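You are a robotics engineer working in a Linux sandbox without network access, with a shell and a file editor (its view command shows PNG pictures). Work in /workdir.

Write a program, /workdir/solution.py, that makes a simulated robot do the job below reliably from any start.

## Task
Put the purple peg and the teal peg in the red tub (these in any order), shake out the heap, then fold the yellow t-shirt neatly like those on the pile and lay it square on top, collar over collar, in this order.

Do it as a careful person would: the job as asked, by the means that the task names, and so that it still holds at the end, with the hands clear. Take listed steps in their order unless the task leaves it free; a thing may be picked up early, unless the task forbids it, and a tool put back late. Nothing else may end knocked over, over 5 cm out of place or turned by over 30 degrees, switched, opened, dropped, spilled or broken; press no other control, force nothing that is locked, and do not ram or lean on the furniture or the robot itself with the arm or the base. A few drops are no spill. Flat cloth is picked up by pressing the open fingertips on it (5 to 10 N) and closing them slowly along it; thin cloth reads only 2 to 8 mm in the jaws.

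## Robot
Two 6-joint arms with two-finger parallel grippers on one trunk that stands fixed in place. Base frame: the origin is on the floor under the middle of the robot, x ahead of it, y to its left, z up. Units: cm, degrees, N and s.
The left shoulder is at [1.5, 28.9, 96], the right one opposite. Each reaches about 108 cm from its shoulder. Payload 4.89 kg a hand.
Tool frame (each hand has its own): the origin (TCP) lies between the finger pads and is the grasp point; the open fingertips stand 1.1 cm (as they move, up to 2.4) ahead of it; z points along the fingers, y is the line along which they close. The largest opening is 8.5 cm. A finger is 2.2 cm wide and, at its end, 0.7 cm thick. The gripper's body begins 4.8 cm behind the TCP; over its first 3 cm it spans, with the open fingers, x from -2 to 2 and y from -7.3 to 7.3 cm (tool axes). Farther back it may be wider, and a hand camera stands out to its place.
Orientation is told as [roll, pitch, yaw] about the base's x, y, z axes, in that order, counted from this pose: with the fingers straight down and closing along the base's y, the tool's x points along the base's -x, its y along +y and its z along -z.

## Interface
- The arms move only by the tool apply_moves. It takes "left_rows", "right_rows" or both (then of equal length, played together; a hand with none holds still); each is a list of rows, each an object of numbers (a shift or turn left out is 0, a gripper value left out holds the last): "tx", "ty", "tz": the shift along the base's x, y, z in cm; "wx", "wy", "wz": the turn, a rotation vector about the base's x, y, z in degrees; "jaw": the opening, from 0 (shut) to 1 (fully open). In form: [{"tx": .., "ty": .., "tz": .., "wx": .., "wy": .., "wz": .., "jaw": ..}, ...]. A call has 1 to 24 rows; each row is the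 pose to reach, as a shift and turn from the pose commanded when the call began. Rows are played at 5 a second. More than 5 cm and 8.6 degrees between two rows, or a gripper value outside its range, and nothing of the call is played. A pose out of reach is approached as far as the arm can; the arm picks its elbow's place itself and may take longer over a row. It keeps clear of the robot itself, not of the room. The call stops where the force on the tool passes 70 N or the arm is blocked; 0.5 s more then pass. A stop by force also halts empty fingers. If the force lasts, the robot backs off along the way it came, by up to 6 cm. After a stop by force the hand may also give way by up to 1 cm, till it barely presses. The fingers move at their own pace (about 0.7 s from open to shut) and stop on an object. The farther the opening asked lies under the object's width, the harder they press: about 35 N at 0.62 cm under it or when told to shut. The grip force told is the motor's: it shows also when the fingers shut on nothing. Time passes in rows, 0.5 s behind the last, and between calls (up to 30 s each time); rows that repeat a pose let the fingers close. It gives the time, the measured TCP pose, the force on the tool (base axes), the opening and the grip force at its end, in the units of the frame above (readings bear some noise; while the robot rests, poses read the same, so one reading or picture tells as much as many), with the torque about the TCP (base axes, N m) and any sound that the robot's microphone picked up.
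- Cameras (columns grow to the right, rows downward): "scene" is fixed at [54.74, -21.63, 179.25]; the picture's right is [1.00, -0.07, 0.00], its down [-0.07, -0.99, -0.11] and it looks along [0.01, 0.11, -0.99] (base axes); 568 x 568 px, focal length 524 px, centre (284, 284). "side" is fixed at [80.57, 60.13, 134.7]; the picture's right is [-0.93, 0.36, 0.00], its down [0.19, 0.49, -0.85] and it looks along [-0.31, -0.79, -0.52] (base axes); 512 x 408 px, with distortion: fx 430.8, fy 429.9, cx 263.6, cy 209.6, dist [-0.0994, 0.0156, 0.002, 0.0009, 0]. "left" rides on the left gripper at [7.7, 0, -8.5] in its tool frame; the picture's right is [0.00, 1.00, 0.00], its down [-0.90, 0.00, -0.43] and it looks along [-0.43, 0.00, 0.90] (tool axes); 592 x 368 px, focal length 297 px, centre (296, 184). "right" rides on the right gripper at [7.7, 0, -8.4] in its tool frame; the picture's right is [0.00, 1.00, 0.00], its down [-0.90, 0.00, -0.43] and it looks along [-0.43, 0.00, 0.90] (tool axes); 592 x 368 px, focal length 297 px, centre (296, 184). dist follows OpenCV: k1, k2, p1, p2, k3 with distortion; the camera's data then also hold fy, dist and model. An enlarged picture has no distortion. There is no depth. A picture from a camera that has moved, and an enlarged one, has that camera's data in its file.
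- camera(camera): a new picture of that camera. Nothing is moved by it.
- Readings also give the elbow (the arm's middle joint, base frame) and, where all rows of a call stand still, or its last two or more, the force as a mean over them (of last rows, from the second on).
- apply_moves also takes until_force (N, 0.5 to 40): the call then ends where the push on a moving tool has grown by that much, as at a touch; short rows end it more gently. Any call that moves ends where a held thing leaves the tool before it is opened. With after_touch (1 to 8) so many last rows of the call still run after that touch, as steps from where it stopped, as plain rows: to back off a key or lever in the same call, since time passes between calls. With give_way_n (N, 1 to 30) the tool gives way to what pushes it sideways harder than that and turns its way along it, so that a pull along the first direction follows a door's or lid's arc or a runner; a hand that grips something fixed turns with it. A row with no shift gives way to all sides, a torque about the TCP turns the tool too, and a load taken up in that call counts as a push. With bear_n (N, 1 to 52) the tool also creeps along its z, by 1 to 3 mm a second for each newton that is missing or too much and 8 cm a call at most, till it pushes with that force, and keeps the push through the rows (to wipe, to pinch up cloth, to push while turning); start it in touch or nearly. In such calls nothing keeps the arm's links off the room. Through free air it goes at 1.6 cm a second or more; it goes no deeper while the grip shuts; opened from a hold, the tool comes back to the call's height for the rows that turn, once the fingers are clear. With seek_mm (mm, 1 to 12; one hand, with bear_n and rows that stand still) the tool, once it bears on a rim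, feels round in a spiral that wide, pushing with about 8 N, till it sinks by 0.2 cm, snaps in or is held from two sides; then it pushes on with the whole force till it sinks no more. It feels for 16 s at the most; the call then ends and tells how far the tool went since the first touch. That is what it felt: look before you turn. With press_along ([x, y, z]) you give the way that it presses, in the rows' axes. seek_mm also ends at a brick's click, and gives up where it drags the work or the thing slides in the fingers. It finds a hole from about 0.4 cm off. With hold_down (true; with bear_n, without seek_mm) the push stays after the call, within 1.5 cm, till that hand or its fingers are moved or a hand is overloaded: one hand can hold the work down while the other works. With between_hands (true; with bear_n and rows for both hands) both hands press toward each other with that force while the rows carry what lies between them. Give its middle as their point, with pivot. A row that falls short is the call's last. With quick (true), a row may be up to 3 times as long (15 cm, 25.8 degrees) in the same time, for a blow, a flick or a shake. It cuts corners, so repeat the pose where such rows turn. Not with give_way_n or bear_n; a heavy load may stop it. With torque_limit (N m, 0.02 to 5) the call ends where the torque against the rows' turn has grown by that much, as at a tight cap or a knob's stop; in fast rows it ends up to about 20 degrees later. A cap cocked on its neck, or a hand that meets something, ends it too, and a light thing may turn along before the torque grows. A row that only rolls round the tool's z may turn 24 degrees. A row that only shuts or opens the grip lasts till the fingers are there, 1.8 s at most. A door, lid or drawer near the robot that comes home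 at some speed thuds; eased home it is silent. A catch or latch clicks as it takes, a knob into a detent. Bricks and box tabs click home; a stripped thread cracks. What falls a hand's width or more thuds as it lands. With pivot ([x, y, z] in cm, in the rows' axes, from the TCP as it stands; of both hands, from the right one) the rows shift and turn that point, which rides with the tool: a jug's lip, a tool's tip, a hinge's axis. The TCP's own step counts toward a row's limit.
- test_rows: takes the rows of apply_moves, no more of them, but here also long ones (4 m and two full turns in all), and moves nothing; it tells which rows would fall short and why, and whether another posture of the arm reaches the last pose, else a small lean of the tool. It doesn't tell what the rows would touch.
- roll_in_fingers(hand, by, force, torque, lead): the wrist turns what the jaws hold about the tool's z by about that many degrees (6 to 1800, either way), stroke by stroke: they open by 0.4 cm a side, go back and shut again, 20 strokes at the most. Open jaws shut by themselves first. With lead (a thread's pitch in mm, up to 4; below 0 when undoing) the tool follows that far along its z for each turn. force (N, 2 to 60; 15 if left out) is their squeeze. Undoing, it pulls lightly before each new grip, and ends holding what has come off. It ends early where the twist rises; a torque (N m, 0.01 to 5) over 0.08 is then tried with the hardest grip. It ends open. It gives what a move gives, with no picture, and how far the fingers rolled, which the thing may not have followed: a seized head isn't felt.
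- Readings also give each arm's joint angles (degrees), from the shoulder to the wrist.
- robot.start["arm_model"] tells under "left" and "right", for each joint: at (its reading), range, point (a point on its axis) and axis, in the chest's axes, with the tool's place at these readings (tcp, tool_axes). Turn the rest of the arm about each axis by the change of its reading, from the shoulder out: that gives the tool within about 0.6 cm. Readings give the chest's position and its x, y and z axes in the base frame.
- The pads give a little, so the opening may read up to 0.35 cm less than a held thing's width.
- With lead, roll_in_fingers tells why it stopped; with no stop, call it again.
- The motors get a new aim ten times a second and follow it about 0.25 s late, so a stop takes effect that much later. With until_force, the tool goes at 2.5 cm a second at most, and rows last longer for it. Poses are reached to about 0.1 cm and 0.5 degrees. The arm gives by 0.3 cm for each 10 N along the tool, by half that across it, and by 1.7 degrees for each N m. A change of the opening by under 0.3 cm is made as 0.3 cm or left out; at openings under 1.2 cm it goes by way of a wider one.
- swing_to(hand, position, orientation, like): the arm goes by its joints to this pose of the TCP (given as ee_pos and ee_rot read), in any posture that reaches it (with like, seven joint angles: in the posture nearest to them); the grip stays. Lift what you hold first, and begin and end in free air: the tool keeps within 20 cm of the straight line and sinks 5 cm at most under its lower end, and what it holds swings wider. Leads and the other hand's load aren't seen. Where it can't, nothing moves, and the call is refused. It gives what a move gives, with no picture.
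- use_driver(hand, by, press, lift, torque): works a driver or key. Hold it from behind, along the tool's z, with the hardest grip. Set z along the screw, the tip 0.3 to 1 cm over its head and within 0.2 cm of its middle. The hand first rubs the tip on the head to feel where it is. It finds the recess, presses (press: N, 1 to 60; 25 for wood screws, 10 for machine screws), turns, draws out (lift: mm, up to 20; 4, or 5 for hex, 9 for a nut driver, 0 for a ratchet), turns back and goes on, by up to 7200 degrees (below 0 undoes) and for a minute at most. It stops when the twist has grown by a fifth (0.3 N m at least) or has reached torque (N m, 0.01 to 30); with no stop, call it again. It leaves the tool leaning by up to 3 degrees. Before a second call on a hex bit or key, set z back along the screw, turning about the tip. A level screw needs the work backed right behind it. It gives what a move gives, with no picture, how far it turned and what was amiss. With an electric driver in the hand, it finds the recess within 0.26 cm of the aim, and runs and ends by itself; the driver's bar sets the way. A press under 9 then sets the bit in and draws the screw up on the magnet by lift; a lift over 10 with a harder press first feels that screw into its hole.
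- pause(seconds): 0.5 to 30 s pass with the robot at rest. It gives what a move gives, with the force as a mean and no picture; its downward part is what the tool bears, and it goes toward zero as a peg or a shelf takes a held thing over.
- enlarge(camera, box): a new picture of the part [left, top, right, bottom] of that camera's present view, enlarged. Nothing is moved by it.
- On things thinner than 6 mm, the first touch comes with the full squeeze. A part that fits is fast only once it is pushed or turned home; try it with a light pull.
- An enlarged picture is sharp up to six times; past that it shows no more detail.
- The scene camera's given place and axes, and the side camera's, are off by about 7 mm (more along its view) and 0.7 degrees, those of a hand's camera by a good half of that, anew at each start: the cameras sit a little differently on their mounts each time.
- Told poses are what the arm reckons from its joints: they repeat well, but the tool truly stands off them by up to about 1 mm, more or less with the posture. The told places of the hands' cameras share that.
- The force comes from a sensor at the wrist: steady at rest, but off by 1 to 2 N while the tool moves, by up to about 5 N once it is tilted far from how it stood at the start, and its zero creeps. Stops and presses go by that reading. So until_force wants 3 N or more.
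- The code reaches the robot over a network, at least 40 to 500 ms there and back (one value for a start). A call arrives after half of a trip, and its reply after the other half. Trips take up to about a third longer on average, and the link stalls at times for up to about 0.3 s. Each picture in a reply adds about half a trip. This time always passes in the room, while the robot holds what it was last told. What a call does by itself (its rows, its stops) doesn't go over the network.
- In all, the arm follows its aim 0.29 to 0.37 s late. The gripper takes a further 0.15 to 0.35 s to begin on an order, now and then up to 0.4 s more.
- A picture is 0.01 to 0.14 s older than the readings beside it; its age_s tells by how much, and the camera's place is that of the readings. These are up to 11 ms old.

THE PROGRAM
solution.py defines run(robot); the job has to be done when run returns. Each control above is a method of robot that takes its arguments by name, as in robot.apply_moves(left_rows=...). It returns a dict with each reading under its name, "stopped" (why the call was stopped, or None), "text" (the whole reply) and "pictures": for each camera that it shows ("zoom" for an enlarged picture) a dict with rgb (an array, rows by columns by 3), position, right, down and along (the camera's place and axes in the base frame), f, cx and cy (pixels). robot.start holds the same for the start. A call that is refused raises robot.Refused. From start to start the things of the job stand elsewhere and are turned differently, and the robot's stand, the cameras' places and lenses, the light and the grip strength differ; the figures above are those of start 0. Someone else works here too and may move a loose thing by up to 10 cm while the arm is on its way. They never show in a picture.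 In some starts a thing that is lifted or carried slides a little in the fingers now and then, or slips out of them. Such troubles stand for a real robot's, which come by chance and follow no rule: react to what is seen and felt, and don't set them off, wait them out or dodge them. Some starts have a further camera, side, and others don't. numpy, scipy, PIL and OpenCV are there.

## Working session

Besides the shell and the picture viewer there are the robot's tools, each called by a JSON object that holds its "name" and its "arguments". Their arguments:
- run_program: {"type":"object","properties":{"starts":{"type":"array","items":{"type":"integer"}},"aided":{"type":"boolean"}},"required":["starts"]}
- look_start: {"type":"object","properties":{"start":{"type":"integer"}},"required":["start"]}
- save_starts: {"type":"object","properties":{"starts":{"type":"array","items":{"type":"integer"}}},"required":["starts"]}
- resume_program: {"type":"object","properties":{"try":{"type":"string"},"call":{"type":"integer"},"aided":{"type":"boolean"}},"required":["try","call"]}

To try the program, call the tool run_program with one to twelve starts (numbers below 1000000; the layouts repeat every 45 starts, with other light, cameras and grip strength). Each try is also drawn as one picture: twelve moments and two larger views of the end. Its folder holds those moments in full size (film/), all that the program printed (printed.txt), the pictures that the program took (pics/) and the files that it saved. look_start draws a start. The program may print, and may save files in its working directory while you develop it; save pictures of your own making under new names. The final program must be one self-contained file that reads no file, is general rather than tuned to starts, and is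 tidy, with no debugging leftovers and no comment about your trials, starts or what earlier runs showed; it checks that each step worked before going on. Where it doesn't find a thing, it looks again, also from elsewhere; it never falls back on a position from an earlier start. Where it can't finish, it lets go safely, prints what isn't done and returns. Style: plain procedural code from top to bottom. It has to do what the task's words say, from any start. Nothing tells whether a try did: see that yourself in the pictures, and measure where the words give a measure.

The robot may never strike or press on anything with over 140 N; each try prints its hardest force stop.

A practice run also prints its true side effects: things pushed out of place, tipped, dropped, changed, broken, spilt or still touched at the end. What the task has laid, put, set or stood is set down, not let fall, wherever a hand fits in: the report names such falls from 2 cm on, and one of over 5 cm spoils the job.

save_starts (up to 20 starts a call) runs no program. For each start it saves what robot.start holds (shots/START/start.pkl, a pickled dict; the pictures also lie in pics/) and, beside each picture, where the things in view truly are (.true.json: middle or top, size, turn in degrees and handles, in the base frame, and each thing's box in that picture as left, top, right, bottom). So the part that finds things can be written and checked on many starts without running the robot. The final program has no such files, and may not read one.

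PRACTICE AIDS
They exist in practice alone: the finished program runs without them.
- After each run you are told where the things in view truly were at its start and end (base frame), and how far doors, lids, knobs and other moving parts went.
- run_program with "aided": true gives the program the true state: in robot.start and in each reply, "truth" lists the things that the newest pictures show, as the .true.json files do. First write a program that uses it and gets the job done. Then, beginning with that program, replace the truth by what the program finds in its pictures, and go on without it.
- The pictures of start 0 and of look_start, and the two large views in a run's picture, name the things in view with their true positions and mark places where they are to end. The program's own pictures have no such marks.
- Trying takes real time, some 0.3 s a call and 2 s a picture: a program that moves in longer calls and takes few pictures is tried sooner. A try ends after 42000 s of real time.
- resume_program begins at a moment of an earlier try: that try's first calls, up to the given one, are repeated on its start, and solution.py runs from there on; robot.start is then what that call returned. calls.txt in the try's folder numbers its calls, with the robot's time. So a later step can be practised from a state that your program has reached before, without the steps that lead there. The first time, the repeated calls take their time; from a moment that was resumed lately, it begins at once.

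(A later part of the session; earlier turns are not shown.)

```bash
cd /workdir; ls; wc -l src/p/*; cat src/p/1_head.py
```

```text
bak
build.sh
chain.py
col.py
fit2.py
fitcol.py
layouts.pkl
lib.py
mk.sh
mock.py
mock0.py
mockall.sh
mont.py
ortho.py
pics
runs
score.py
shots
solution.py
src
start0
sub.py
tab.py
view.py
  188 src/p/1_head.py
  252 src/p/2_arm.py
  272 src/p/3_see.py
  116 src/p/4_pegs.py
  600 src/p/5_cloth.py
 1428 total
"""Put two pegs in a tub, then shake out a t-shirt, fold it and lay it on a pile.

Units are cm, degrees and N, in the robot's base frame. The pose of a hand is the
vector [x, y, z, yaw, lean_x, lean_y, opening]: where its shut fingertips are, its
roll about the fingers, which way and how far the fingers lean from straight down,
and the gap between the jaws.
"""
import cv2
import numpy as np
from scipy import ndimage
from scipy.spatial.transform import Rotation

HANDS = ("left", "right")
SIDE = {"left": 1, "right": -1}
FULL_OPENING = 8.5
FINGER_LENGTH = 2.4          # from the TCP to the shut fingertips
FINGERS_DOWN = np.diag([-1.0, 1.0, -1.0])

# The arms: the foot of each, the link lengths, and how far the wrist may be from the foot.
ARM_FOOT = {"left": np.array([6.0, 42.0, 96.0]), "right": np.array([6.0, -42.0, 96.0])}
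UPPER_ARM, FOREARM, WRIST_OFFSET, WRIST_LINK, TOOL_LENGTH = 42.5, 39.2, 13.4, 10.0, 26.6
MAX_STRETCH = 80.4
MAX_ROLL = 165.0
MAX_REACH = 105.5            # of the fingertips, near the table

# Balls that cover an arm. Each row: the share of the upper arm and of the forearm, then cm
# inward, along the wrist link, and along the tool's z, x and y, and last the radius.
BALLS = np.array(
    [[share, 0, 13.8, 0, 0, 0, 0, 9.5] for share in (0.5, 0.75, 1)]
    + [[1, 0, 1, 0, 0, 0, 0, 9.0]]
    + [[1, share, 1, 0, 0, 0, 0, 5.5] for share in (0.25, 0.45, 0.65, 0.85)]
    + [[1, 1, inward, 0, 0, 0, 0, 4.5] for inward in (-1, 6)]
    + [[1, 1, 13.4, link, 0, 0, 0, 5.7] for link in (-3, 1, 5)]
    + [[1, 1, 13.4, 10, along, 0, 0, 4.5] for along in (-3, 0.5, 4, 8, 12, 15.5)]
    + [[1, 1, 13.4, 10, 15.7, 7.7, 0, 3.3]]
    + [[1, 1, 13.4, 10, 18.8, 0, jaw, 2.7] for jaw in (-1, 1)]
    + [[1, 1, 13.4, 10, 24.4, 0, jaw, 1.0] for jaw in (-0.75, 0.75)])
LOW_BALLS = slice(6, None)   # those that can come near the table

# The map of the table top, indexed by x and y.
CELL = 0.25
MAP_CORNER = np.array([20.0, -85.0])
MAP = np.stack(np.meshgrid(np.arange(480), np.arange(600), indexing="ij"), -1) * CELL + MAP_CORNER

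CRUISE = 15.0                # height over the table at which empty hands cross it
RIM_HEIGHT = 8.5             # of the tall things on the table
RIM_MARGIN = 0.5             # how far a rim may stand out beyond where it is seen
ELBOW_ROOM = 5.5             # how far a pinching hand wants to be from a rim
HELD_WIDTH = 0.08            # shut jaws that read more than this hold something
THICKEST_CLOTH = 1.9         # and cloth reads less than this

# Pinching cloth.
HEAP_OPENING = 5.5           # of the jaws, for a heap
EDGE_OPENING = 4.2           # for a flat edge
FOLD_OPENING = 5.0           # for the thick edge of a folded shirt
EDGE_CLEARANCE = 1.5         # how far outside a cloth's edge the outer finger comes down
EDGE_BITE = EDGE_OPENING - EDGE_CLEARANCE
EDGE_FOLLOW = 0.7            # the share of a finger's stroke by which the hand follows it inward

# Shaking out.
SLEEVE_DROP = 28.0           # how far the shirt hangs down from its sleeves
HEM_DROP = 39.5              # and from its hem
SWING_REACH = 36.0           # how far past the hem's place the hands swing

# Folding.
FOLD_ARCH = 0.8              # the height of a carried edge's way, as a share of half its span
FOLD_LEAN = 12.0             # of the hands as they lay an edge down
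WIDTH_MARGIN = -0.3          # what is added to the pile's width to space the folds, which spread
LENGTH_MARGIN = 0.8          # and to its length
TAPER = 1.5                  # how much farther in each side is folded at the hem than at the collar
FOLD_CREEPS = (0.45, -0.25)  # how far the left and the right fold creep in past their lines
COLLAR_SHIFT = 1.3           # turning the shirt shears its layers; the folds are set off to the left
HEM_SHIFT = 1.0              # by this much at the collar and at the hem, so that they end up centred

# Turning the folded shirt front up.
LAY_DRAG = 3.0               # how far it is drawn along the table as it is laid down
LAY_LEAN = 15.0              # of the hands as they do so
FLIP_ANGLES = (125, 130, 135, 140, 145)  # directions for its collar then, the best first

# Drawing it onto the pile.
CORNER_PITCH = 32.0          # the lean of the hand as it pinches the corner
DRAG_PITCH = 16.0            # and as it draws
DRAG_REACH = 108.8           # of the fingertips, above the pile
DRAG_LIFT = 10.5             # how high over the pile the corner is carried
DRAG_DESCENT = 1.6           # the slope at which it comes down
DRAG_CENTRE = 2.5            # how far toward the collar from the shirt's middle its friction acts
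DRAG_SPREAD = 8.0            # the mean distance of the friction from there
LOOK_DISTANCE = 17.0         # how far before the goal the trailing shirt is looked at
HEADING_AIM = -3.5           # the trailing error at which it ends straight
TURN_PER_SWERVE = 3.9        # degrees that it turns for each cm by which the way is bent
SWERVES = (-1.5, 5.5)        # the most by which it is bent outward and inward
OVERSHOOT = np.array([1.4, 0.7])  # how far the shirt lags behind the hand: ahead, to the left
CRAMPED_OVERSHOOT = 0.3      # and ahead, where the way runs along the end of the arm's reach

# Squaring it up there.
PLEAT_SLACK = 1.6            # how far a pinching hand draws back before the cloth follows
LEAST_TUGS = (0.8, 1.3, 1.6) # the shortest pull that is worth a first, a second and a third tug
LONGEST_TUG = 6.0
CORNER_ROUNDING = np.array([0.2, 1.4])  # how far a soft corner lies inside its edges: ahead, aside
PILE_ROUNDING = 0.7          # how far the pile's edges bulge beyond its top
COLLAR_STAND = 1.4           # how far a collar stands out beyond the shoulders
TOLERANCE = 2.5              # how far an edge may lie off the pile's

state = {}


class Mishap(Exception):
    """A step went wrong in a way that a new attempt may mend."""


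class Missed(Mishap):
    """A pinch failed and left the shirt much as it lay."""


class GiveUp(Exception):
    """The job cannot be finished."""


# ---------------------------------------------------------------- plane geometry

def heading(angle):
    return np.array([np.cos(np.radians(angle)), np.sin(np.radians(angle))])


def angle_of(vector):
    return np.degrees(np.arctan2(vector[1], vector[0]))


def left_of(vector):
    return np.array([-vector[1], vector[0]])


def axes_of(axis):
    """The rows that turn (ahead, to the left) along this axis into x and y."""
    return np.array([axis, left_of(axis)])


def unit(vector):
    return vector / (np.linalg.norm(vector, axis=-1, keepdims=True) + 1e-9)


def wrap(angle, period=360.0):
    return (angle + period / 2) % period - period / 2


def cells(mask):
    return MAP[mask]


def map_value(layer, points):
    index = np.rint((np.asarray(points)[..., :2] - MAP_CORNER) / CELL).astype(int)
    return layer[np.clip(index[..., 0], 0, layer.shape[0] - 1), np.clip(index[..., 1], 0, layer.shape[1] - 1)]


def farthest(points, direction):
    """The middle of the few points that lie farthest in this direction."""
    if not len(points):
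        raise Mishap("the shirt does not lie as expected")
    along = points @ direction
    return points[along > along.max() - 0.35].mean(0)


def rectangle(points):
    """The smallest rectangle round the points: middle, long axis, length and width."""
    middle, (first, second), angle = cv2.minAreaRect(points.astype(np.float32))
    axis = heading(angle if first >= second else angle + 90)
    return {"middle": np.array(middle), "axis": axis, "length": max(first, second), "width": min(first, second)}


def outline(points, outward, stations):
    """How far the points reach outward at each station along the direction to its left."""
    along, across = points @ outward, points @ left_of(outward)
    return np.array([along[abs(across - station) < 0.5].max(initial=-1e3) for station in stations])


def edge_line(points, outward, one_end, other_end):
    """The straight edge on the outward side, between two points: a point of it and its normal."""
    stations = np.linspace(one_end @ left_of(outward), other_end @ left_of(outward), 33)
    reach = outline(points, outward, stations)
    along = stations - stations[16]
    slope = np.median((reach[16:] - reach[:17]) / (along[16:] - along[:17]))
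    offset = np.median(reach - slope * along)
    on_line = abs(reach - offset - slope * along) < 0.5
    if on_line.sum() > 12:
        slope, offset = np.polyfit(along[on_line], reach[on_line], 1)
    return offset * outward + stations[16] * left_of(outward), unit(outward - slope * left_of(outward))
```

```bash
cd /workdir; cat src/p/2_arm.py src/p/3_see.py
```

```text
# ---------------------------------------------------------------- the arms

def pose(place, height, yaw, lean=(0, 0), opening=0.0):
    """A pose at a height over the table."""
    return np.array([place[0], place[1], state["table"] + height, yaw, lean[0], lean[1], opening], float)


def shifted(start, by=(0, 0), up=0.0, opening=None):
    moved = start + np.array([by[0], by[1], up, 0, 0, 0, 0])
    if opening is not None:
        moved[6] = opening
    return moved


def tool_axes(poses):
    zero = np.zeros(len(poses))
    lean = Rotation.from_rotvec(np.radians(np.column_stack([poses[:, 5], -poses[:, 4], zero])))
    roll = Rotation.from_rotvec(np.radians(np.column_stack([zero, zero, poses[:, 3]])))
    return (lean * roll).as_matrix() @ FINGERS_DOWN


def finger_shortening(opening):
    """How far the fingertips draw back as the jaws open."""
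    return 5.7 - np.sqrt(5.7 ** 2 - (opening / 2 - 0.5) ** 2)


def turned_pose(tips, turn, near_yaw, opening):
    """The pose of a hand that is turned so from pointing straight down."""
    fingers = turn.apply([0, 0, -1])
    lean = unit(fingers[:2]) * np.degrees(np.arccos(np.clip(-fingers[2], -1, 1)))
    roll = Rotation.from_rotvec(np.radians([lean[1], -lean[0], 0])).inv() * turn
    return np.array([*tips, near_yaw + wrap(np.degrees(roll.as_rotvec()[2]) - near_yaw), *lean, opening])


def measured_pose(hand, near_yaw):
    reply = state["reply"]
    turn = Rotation.from_euler("xyz", reply[hand + "_ee_rot"], degrees=True)
    tips = reply[hand + "_ee_pos"] + turn.apply([0, 0, -FINGER_LENGTH])
    return turned_pose(tips, turn, near_yaw, min(reply[hand + "_width"], FULL_OPENING))


def arm_balls(hand, poses):
    """For each pose: the middles of the balls that cover the arm, and by how many cm it is
    out of reach or too near the table and the things on it."""
    axes = tool_axes(poses)
    fingers = axes[:, :, 2]
    flange = poses[:, :3] - TOOL_LENGTH * fingers - ARM_FOOT[hand]
    distance = np.maximum(np.hypot(flange[:, 0], flange[:, 1]), WRIST_OFFSET)
    bearing = np.arctan2(flange[:, 1], flange[:, 0]) + SIDE[hand] * np.arcsin(WRIST_OFFSET / distance)
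    normal = np.column_stack([-np.sin(bearing), np.cos(bearing), 0 * bearing])
    inward = -SIDE[hand] * normal
    link = unit(np.cross(fingers, normal))
    wrist = flange - WRIST_LINK * link - WRIST_OFFSET * inward
    stretch = np.linalg.norm(wrist, axis=1, keepdims=True)
    along = (UPPER_ARM ** 2 - FOREARM ** 2 + stretch ** 2) / (2 * stretch)
    elbow = unit(wrist) * along + np.cross(unit(wrist), normal) * np.sqrt(np.maximum(UPPER_ARM ** 2 - along ** 2, 0))
    knuckle = axes[:, :, 1] * (2.0 + 0.32 * poses[:, 6:])
    parts = np.stack([elbow, wrist - elbow, inward, link, fingers, axes[:, :, 0], knuckle], 1)
    balls = ARM_FOOT[hand] + BALLS[:, :7] @ parts

    roll = np.arctan2((axes[:, :, 1] * link).sum(1), (axes[:, :, 1] * np.cross(link, fingers)).sum(1))
    strain = np.maximum(stretch[:, 0] - MAX_STRETCH, 0) * 3 + np.maximum(np.degrees(abs(roll)) - MAX_ROLL, 0)
    low = balls[:, LOW_BALLS]
    gap = np.full(low.shape[:2], 99.0)
    for height, distances in state["obstacles"]:
        above = np.maximum(low[..., 2] - state["table"] - height, 0)
        gap = np.minimum(gap, np.hypot(np.maximum(map_value(distances, low), 0), above))
    return balls, strain + np.maximum(BALLS[LOW_BALLS, 7] + 0.6 - gap, 0).max(1)


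def reach_to(hand, places):
    return np.linalg.norm(places - ARM_FOOT[hand][:2], axis=-1)


def within_reach(hand, places, radius=MAX_REACH):
    """The places, drawn toward the arm's foot where they lie too far from it."""
    foot = ARM_FOOT[hand][:2]
    return foot + (places - foot) * np.minimum(radius / reach_to(hand, places), 1)[..., None]


def overlap(balls, other_balls):
    """By how many cm the two arms come too near each other."""
    gaps = np.linalg.norm(balls[:, :, None] - other_balls[:, None], axis=-1) - BALLS[:, 7, None] - BALLS[:, 7]
    return np.maximum(-gaps.min((1, 2)), 0)


def choose(options):
    """From each hand's (poses, costs), the cheapest poses that are in reach and clear."""
    wanted = list(options)
    options = {hand: options.get(hand, (state[hand][None], np.zeros(1))) for hand in HANDS}
    balls, costs, strains, best = {}, {}, {}, {}
    for hand, (poses, cost) in options.items():
        balls[hand], strains[hand] = arm_balls(hand, poses)
        costs[hand] = cost + 40 * strains[hand]
        best[hand] = costs[hand].argmin()
    for weight in (0.3, 1, 4, 30):
        if not overlap(*[balls[hand][best[hand]][None] for hand in HANDS])[0]:
            break
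        for hand, other in (HANDS, HANDS[::-1]):
            few = np.argsort(costs[hand])[:250]
            best[hand] = few[(costs[hand][few] + weight * overlap(balls[hand][few], balls[other][best[other]][None])).argmin()]
    tight(options, balls, strains, best)  #dev
    return {hand: options[hand][0][best[hand]] for hand in wanted}


def leaning(wish, before=None):
    """Options for choose: the wished pose with any lean, the nearer the wish and the pose before the cheaper."""
    steps = np.arange(-70, 71, 5.0)
    poses = np.tile(wish, (len(steps) ** 2, 1))
    poses[:, 4:6] += np.stack(np.meshgrid(steps, steps), -1).reshape(-1, 2)
    poses = poses[np.hypot(poses[:, 4], poses[:, 5]) <= 75]
    cost = ((poses[:, 4:6] - wish[4:6]) ** 2).sum(1) / 400
    if before is not None:
        cost += ((poses[:, 4:6] - before[4:6]) ** 2).sum(1) / 600
    return poses, cost


def pitched(place, height, yaws, opening, lean=(0, 0)):
    """Options for choose: poses with both fingertips at a height, the nearer the wished lean the cheaper."""
    poses = np.array([pose(place + 0.6 * np.sin(np.radians(2 * pitch)) * heading(yaw),
                           height + 1.1 * abs(np.sin(np.radians(pitch))), yaw, pitch * heading(yaw), opening)
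                      for yaw in yaws for pitch in range(-44, 61, 4)])
    return poses, ((poses[:, 4:6] - lean) ** 2).sum(1) / 400 + (wrap(poses[:, 3] - yaws[0], 180) / 15) ** 2 + abs(poses[:, 3]) / 1e4


def with_leans(wishes):
    """A run of wished poses, each given the lean that keeps it in reach and clear."""
    goals, before = [], state
    for wish in wishes:
        before = choose({hand: leaning(wish[hand], before.get(hand)) for hand in wish})
        goals.append(before)
    return goals


def tcp_and_turn(poses):
    axes = tool_axes(poses)
    return poses[:, :3] - FINGER_LENGTH * axes[:, :, 2], Rotation.from_matrix(axes)


def rows_through(goals, pace=4.5):
    """Each hand's poses, one for each row, on straight legs through the goals."""
    now = {hand: state[hand] for hand in HANDS if any(hand in goal for goal in goals)}
    rows = {hand: [] for hand in now}
    for goal in goals:
        count = 1
        for hand in goal:
            places, turns = tcp_and_turn(np.linspace(now[hand], goal[hand], 9))
            step = np.linalg.norm(np.diff(places, axis=0), axis=1).max() / pace
            turn = np.degrees((turns[1:] * turns[:-1].inv()).magnitude()).max() / 8.2
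            count = max(count, int(np.ceil(8 * max(step, turn))))
        for hand in now:
            leg = np.linspace(now[hand], goal.get(hand, now[hand]), count + 1)[1:]
            leg[:, 6] = leg[-1, 6]
            rows[hand] += list(leg)
            now[hand] = leg[-1]
    return {hand: np.array(poses) for hand, poses in rows.items()}


def play(rows, **options):
    """Plays the rows. Returns why they ended early, or None."""
    for first in range(0, len(next(iter(rows.values()))), 24):
        arguments = {}
        for hand in rows:
            poses = np.vstack([state[hand], rows[hand][first:first + 24]])
            places, turns = tcp_and_turn(poses)
            steps = np.hstack([places[1:] - places[0], np.degrees((turns[1:] * turns[0].inv()).as_rotvec())])
            arguments[hand + "_rows"] = [dict(zip(("tx", "ty", "tz", "wx", "wy", "wz"), step)) for step in steps.tolist()]
            for row, was, opening in zip(arguments[hand + "_rows"], poses[:, 6], poses[1:, 6]):
                if opening != was:
                    row["jaw"] = float(opening / FULL_OPENING)
            state[hand] = poses[-1]
        reply = state["reply"] = state["robot"].apply_moves(**arguments, **options)
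        brief(reply, len(poses) - 1, options)  #dev
        reached = {hand: measured_pose(hand, state[hand][3]) for hand in rows}
        trouble = reply["stopped"]
        if not trouble and any(np.linalg.norm(reached[hand][:3] - state[hand][:3]) > 1.5 for hand in rows):
            trouble = "a hand fell short of its goal"
        if trouble:
            for hand in rows:
                gripping = state[hand][6] < 1.4 and reached[hand][6] < 2.4
                state[hand] = shifted(reached[hand], opening=state[hand][6] if gripping else None)
            return trouble
    return None


def move(*goals, pace=4.5):
    trouble = play(rows_through(goals, pace))
    if trouble:
        raise Mishap(trouble)


def tightness(rows):
    """The worst want of reach or room along the rows, in cm."""
    shapes = [arm_balls(hand, rows.get(hand, state[hand][None])) for hand in HANDS]
    return (overlap(shapes[0][0], shapes[1][0]) + shapes[0][1] + shapes[1][1]).max()


def parked(hand):
    return np.array([52, 36 * SIDE[hand], state["table"] + 38, 0, 0, 0, state[hand][6]])


def raised(poses):
    """The poses lifted to the height at which hands cross the table."""
    return choose({hand: leaning(shifted(low, up=max(state["table"] + CRUISE - low[2], 0))) for hand, low in poses.items()})


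def travel(goal):
    """Takes hands up, across the table and down to the goal, by a way that keeps the arms apart."""
    start, above = raised({hand: state[hand] for hand in goal}), raised(goal)
    ways = [[above]]
    for hand in goal:
        aside = shifted(start[hand], (0, 12 * SIDE[hand]))
        ways += [[{hand: above[hand]}, above], [{hand: aside}, above], [{**above, hand: parked(hand)}, above]]
    ways.append([{hand: parked(hand) for hand in goal}, above])
    ways = [distinct([start, *way, goal]) for way in ways]
    if ways[0]:
        move(*min(ways, key=lambda way: round(tightness(rows_through(way)), 1) + 0.01 * len(way)))


def distinct(goals):
    """The goals without those that change nothing."""
    now, kept = {hand: state[hand] for hand in HANDS}, []
    for goal in goals:
        if any(abs(goal[hand] - now[hand]).max() > 0.01 for hand in goal):
            kept.append(goal)
            now.update(goal)
    return kept


def feel(above, depth):
    """Lowers the shut right hand from a pose until it touches. Returns the height of what it touched."""
    travel({"left": parked("left"), "right": above})
    if not play(rows_through([{"right": shifted(above, up=-depth)}], 2.0), until_force=4):
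        raise GiveUp("nothing was felt where a top was seen")
    touched = state["right"][2] - 0.7 * np.sin(np.radians(np.hypot(*above[4:6])))
    move({"right": above})
    return touched


def holds(hand):
    return state[hand][6] < 1.4 and state["reply"][hand + "_width"] > HELD_WIDTH


def hold_cloth(hands):
    return all(holds(hand) and state["reply"][hand + "_width"] < THICKEST_CLOTH for hand in hands)


def check_grip(hands):
    if not hold_cloth(hands):
        raise Mishap("the cloth slipped out of the fingers")


# ---------------------------------------------------------------- seeing

def tints(rgb):
    """Redness, yellowness and brightness of each pixel, as logarithms relative to the table's wood."""
    level = np.log(cv2.GaussianBlur(rgb.astype(np.float32), (0, 0), 0.7) + 6)
    tint = np.dstack([level[..., 0] - level[..., 1], level[..., 1] - level[..., 2], level[..., 1]])
    wood = (abs(tint[..., 0] - 0.2) < 0.15) & (abs(tint[..., 1] - 0.35) < 0.16) & (tint[..., 2] > 4.6)
    if wood.mean() < 0.01:
        return tint - np.float32([0.17, 0.32, 5.15])
    wood &= tint[..., 1] > np.percentile(tint[wood][:, 1], 80) - 0.08
    return tint - np.median(tint[wood], 0)


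def coloured(tint, colour):
    red, yellow, bright = np.moveaxis(tint, -1, 0)
    if colour == "wood":
        return (abs(red) < 0.16) & (yellow > -0.115) & (yellow < 0.25) & (bright > -0.9)
    if colour == "yellow":
        return (abs(red) < 0.25) & (yellow >= np.clip(0.15 - 0.4 * bright, 0.15, 0.25)) & (bright > -1.8)
    if colour == "red":
        return (red > 0.36) & (yellow > -0.4) & (bright > -2.2)
    if colour == "purple":
        return (red > 0.0) & (yellow < -0.62) & (bright > -1.8)
    if colour == "teal":
        return (red < -0.68) & (yellow > -0.48) & (bright > -1.0)
    if colour == "blue":
        return (red < -0.28) & (yellow < -0.42) & (bright > -1.3)
    return (abs(red) < 0.3) & (yellow < -0.15) & (bright > -0.3)


def photograph(hand):
    """A picture from a hand's camera, with its tints. The part that the fingers may hide is blanked."""
    picture = dict(state["robot"].camera(camera=hand)["pictures"][hand])
    keep(hand, picture)  #dev
    picture["tint"] = tints(picture["rgb"])
    rows, columns = np.indices(picture["rgb"].shape[:2])
    between_fingers = (state["reply"][hand + "_width"] / 2 - 1.0) / 10.8
    low = (rows - picture["cy"]) / picture["f"] > 0.13
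    picture["tint"][low & (abs(columns - picture["cx"]) / picture["f"] > between_fingers)] = np.nan
    return picture


def from_above(picture, height, every=1):
    """The picture's tints on the map, for things at this height over the table. Unseen cells are NaN."""
    places = MAP[::every, ::every]
    rays = np.dstack([places, np.full(places.shape[:2], state["table"] + height)]) - picture["position"]
    right, down, depth = np.moveaxis(rays @ np.column_stack([picture[axis] for axis in ("right", "down", "along")]), -1, 0)
    scale = picture["f"] / np.maximum(depth, 1e-3)
    columns, rows = np.clip(picture["cx"] + right * scale, -9, 9999), np.clip(picture["cy"] + down * scale, -9, 9999)
    return cv2.remap(picture["tint"], columns.astype(np.float32), rows.astype(np.float32), cv2.INTER_LINEAR,
                     borderValue=(np.nan,) * 3)


def blurred(layer, radius):
    return cv2.GaussianBlur(layer.astype(np.float32), (0, 0), radius / CELL)


def agreed(views, colour, share=0.5):
    """The cells that have the colour in this share of the views that show them."""
    votes = blurred(sum(coloured(view, colour) for view in views), 0.35)
    return votes > share * blurred(sum(np.isfinite(view[..., 0]) for view in views), 0.35) + 1e-3


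def distance_from(mask):
    return cv2.distanceTransform((~mask).astype(np.uint8), cv2.DIST_L2, 5) * CELL


def closed(mask, radius):
    """The mask with its gaps of this radius filled."""
    return distance_from(distance_from(mask) > radius) > radius


def patches(mask, least_area):
    """The mask's connected patches with their holes filled, largest first."""
    contours = cv2.findContours(mask.astype(np.uint8), cv2.RETR_EXTERNAL, cv2.CHAIN_APPROX_SIMPLE)[0]
    contours = [contour for contour in contours if cv2.contourArea(contour) * CELL ** 2 >= least_area]
    return [cv2.drawContours(np.zeros(mask.shape, np.uint8), [contour], 0, 1, -1) > 0
            for contour in sorted(contours, key=cv2.contourArea, reverse=True)]


def hull(mask):
    corners = cv2.convexHull(cv2.findNonZero(mask.astype(np.uint8)))
    return cv2.fillConvexPoly(np.zeros(mask.shape, np.uint8), corners, 1) > 0


def viewpoints(place, height, direction, slant=25):
    """Options for choose: poses whose camera, at this height, looks at the place along a direction."""
    poses = []
    slants = np.arange(slant, 56, 3.0)
    for each in slants:
        view = pose(place - height * np.tan(np.radians(each)) * heading(direction), height, direction,
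                    (each - 16) * heading(direction), FULL_OPENING)
        view[:3] -= tool_axes(view[None])[0] @ [7.7, 0, -8.5 - FINGER_LENGTH]
        poses.append(view)
    return np.array(poses), (slants - slant) / 10


def look(place, height=58):
    """Pictures of the place from both hands."""
    travel(choose({hand: viewpoints(place, height, -33 * SIDE[hand]) for hand in HANDS}))
    return [photograph(hand) for hand in HANDS]


def seen_free(views, blur):
    """The cells at which any view shows the bare table or the shirt."""
    return np.any([blurred(coloured(view, "wood") | coloured(view, "yellow"), blur) > 0.5 for view in views], 0)


def map_table(pictures):
    """Notes the table top, the room that is free for cloth, and the things that the hands must clear."""
    views = [from_above(picture, 0) for picture in pictures]
    free = seen_free(views, 0.6)
    for shirt in patches(agreed(views, "yellow", 0.3), 60):
        free |= hull(shirt) & (distance_from(shirt) < 3)
    for tub in patches(agreed([from_above(picture, 2.8) for picture in pictures], "red", 0.3), 40):
        free &= ~tub
    largest = patches(free, 500)
    if not largest:
        raise Mishap("the table is not in view")
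    state["top"] = hull(largest[0])
    state["room"] = distance_from(~free) - distance_from(free)
    unseen = np.all([np.isnan(view[..., 0]) for view in views], 0)
    things = ~free & (distance_from(unseen | ~state["top"]) > 1.5)
    low = distance_from(agreed(views, "red", 0.3)) < 2.5
    middling = distance_from(agreed(views, "blue", 0.3)) < 6
    state["obstacles"] = [(0.0, distance_from(state["top"]))]
    for height, part in ((3.2, things & low), (4.5, things & middling)):
        found = patches(part, 40)
        if found:
            state["obstacles"].append((height, distance_from(np.any(found, 0))))
    state["elbow room"] = np.full(free.shape, 99.0)
    solid = ~seen_free([from_above(picture, RIM_HEIGHT) for picture in pictures], 0.4)
    for tall in patches(things & ~low & ~middling, 40):
        if distance_from(~state["top"])[tall].max() > 8:
            for rim in [tall] + patches(solid & (distance_from(tall) < 6), 40):
                state["elbow room"] = np.minimum(state["elbow room"], distance_from(rim) - RIM_MARGIN)
    state["obstacles"].append((RIM_HEIGHT + 0.5, state["elbow room"]))


def survey():
    """Finds the table, its height by sight and then by touch, and returns the middle of the work."""
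    state["table"] = min(state[hand][2] for hand in HANDS) - 28
    travel({hand: np.array([46, 20 * SIDE[hand] - 4, 128, -15 * SIDE[hand], 5, -2 * SIDE[hand], FULL_OPENING])
            for hand in HANDS})
    pictures = [photograph(hand) for hand in HANDS]
    heights, mismatch = np.arange(-22, 22, 0.5), []
    for height in heights:
        first, second = [from_above(picture, height, 3) for picture in pictures]
        both = np.isfinite(first[..., 0] + second[..., 0])
        differ = sum(coloured(first, colour) != coloured(second, colour) for colour in ("wood", "red", "purple", "teal"))
        mismatch.append(differ[both].mean() if both.any() else 9)
    state["table"] += heights[ndimage.gaussian_filter1d(np.array(mismatch), 1.5).argmin()]
    note("table by sight", state["table"])  #dev
    map_table(pictures)

    bare = np.all([~coloured(from_above(picture, 0), "yellow") for picture in pictures], 0) & (state["room"] > 0)
    ease = np.minimum(distance_from(~bare), 8) - 0.05 * np.linalg.norm(MAP - [65, -10], axis=-1)
    spot = MAP.reshape(-1, 2)[ease.argmax()]
    state["table"] = feel(pose(spot, 4, 0), 9)
    note("table by touch", state["table"], spot)  #dev
    map_table(pictures)
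    return pictures


def find_shirt(pictures, height, share=0.5):
    """The shirt's cells on the map and the views that they were taken from."""
    views = [from_above(picture, height) for picture in pictures]
    found = patches(closed(agreed(views, "yellow", share), 0.8), 60)
    if not found:
        raise Mishap("the shirt is not in view")
    state["shirt"] = cells(found[0]).mean(0)
    return found[0], views


def find_folded(pictures, height):
    """The folded shirt's cells, with those of its print, which may lie along its edge."""
    shirt, views = find_shirt(pictures, height)
    away = distance_from(hull(shirt))
    votes = 0
    for picture, view in zip(pictures, views):
        *camera, above = picture["position"] - [0, 0, state["table"]]
        before_table = map_value(distance_from(~state["top"]), camera + (MAP - camera) * above / (above - height)) > 1
        painted = coloured(view, "white") & (view[..., 2] > -0.1) & (state["elbow room"] > 2) & (away < 6) & before_table
        cloth = (away < 11) & (blurred(coloured(view, "yellow") | painted, 0.2) > 0.5)
        votes += sum(patches(closed(cloth, 1.8), 60)[:1])
    return patches(blurred(votes + 0.1 * shirt, 0.5) > len(views) / 2, 60)[0]


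def print_area(shirt, views, colours):
    """How many square cm of the shirt show these colours of its print."""
    inside = (distance_from(~hull(shirt)) > 0.8) & (state["elbow room"] > 3)
    return sum((agreed(views, colour, 0.4) & inside).sum() for colour in colours) * CELL ** 2


def measure_shirt(shirt, axis):
    """The frame of a shirt, spread or folded, whose collar lies along about this axis: the middle of its
    lower edge, its axis, the body's width and length, and how far it reaches out to either side."""
    points = cells(shirt)
    low, high = np.percentile(points @ axis, (1, 99))
    high = min(low + 19, high - 3.5)
    edges = [edge_line(points, side * left_of(axis), (low + 2.5) * axis, high * axis) for side in (1, -1)]
    left = unit(edges[0][1] - edges[1][1])
    axis = -left_of(left)
    middle = (edges[0][0] + edges[1][0]) / 2
    width = (edges[0][0] - edges[1][0]) @ left
    origin = middle - np.median(outline(points - middle, -axis, np.linspace(-0.4, 0.4, 9) * width)) * axis
    length = np.sort(outline(points - origin, axis, np.arange(-8, 9, 2)))[-3]
    return {"origin": origin, "axis": axis, "width": width, "length": length, "middle": origin + length / 2 * axis,
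            "sides": [((points - origin) @ (side * left)).max() for side in (1, -1)], "area": len(points) * CELL ** 2}


def find_pile(pictures):
    for picture in pictures:
        found = patches(coloured(from_above(picture, 3), "blue") & (distance_from(state["top"]) < 3), 60)
        if found:
            return {"middle": cells(found[0]).mean(0), "height": 4.0}
    return None


def pile_pictures():
    """Pictures of the pile from two sides."""
    place, pictures = state["pile"]["middle"], []
    for direction in (-42, 42):
        direction += angle_of(place - ARM_FOOT["right"][:2])
        travel({"left": parked("left"), **choose({"right": viewpoints(place, 40, direction)})})
        pictures.append(photograph("right"))
    return pictures


def collar_end(pictures, folded, height):
    """The direction, along the rectangle of a folded shirt, of the end at which its collar shows."""
    brightness = np.nanmean([from_above(picture, height)[..., 2] for picture in pictures] + [MAP[..., 0] * 0], 0)
    detail = abs(blurred(brightness, 0.25) - blurred(brightness, 0.8))
    along = (MAP - folded["middle"]) @ folded["axis"]
    central = abs((MAP - folded["middle"]) @ left_of(folded["axis"])) < 5.5
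    ahead, behind = [detail[central & (abs(end * along - folded["length"] / 2 + 4.7) < 2.3)].mean() for end in (1, -1)]
    note("collar detail", round(ahead, 4), round(behind, 4))  #dev
    return folded["axis"] * (1 if ahead > behind else -1)


def measure_pile(pictures, height):
    """The frame of the pile's top shirt."""
    views = [from_above(picture, height - 1.0) for picture in pictures]
    found = patches(agreed(views, "blue", 0.6) & (distance_from(state["top"]) < 5), 150)
    if not found:
        raise Mishap("the pile is not in view")
    axis = collar_end(pictures, rectangle(cells(found[0])), height - 0.5)
    frame = measure_shirt(found[0], axis)
    return {**frame, "middle": frame["middle"] + COLLAR_STAND / 2 * frame["axis"], "height": height}


def locate_pile():
    """Looks at the pile until it is found where it was expected. Returns the last pictures."""
    for _ in range(3):
        pictures = pile_pictures()
        before, state["pile"] = state["pile"], measure_pile(pictures, state["pile"]["height"])
        note("pile", state["pile"]); snap("pile")  #dev
        if np.linalg.norm(state["pile"]["middle"] - before["middle"]) < 5:
            break
    return pictures


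def study_pile(pictures):
    """Finds the pile, feels its height and measures its top shirt."""
    state["pile"] = search(find_pile, pictures, "pile")
    pictures = locate_pile()
    spot = state["pile"]["middle"] - 3 * unit(state["pile"]["middle"] - ARM_FOOT["right"][:2])
    height = feel(choose({"right": leaning(pose(spot, 11, 90))})["right"], 10) - state["table"]
    state["pile"] = measure_pile(pictures, height)
    note("pile felt", state["pile"])  #dev
```

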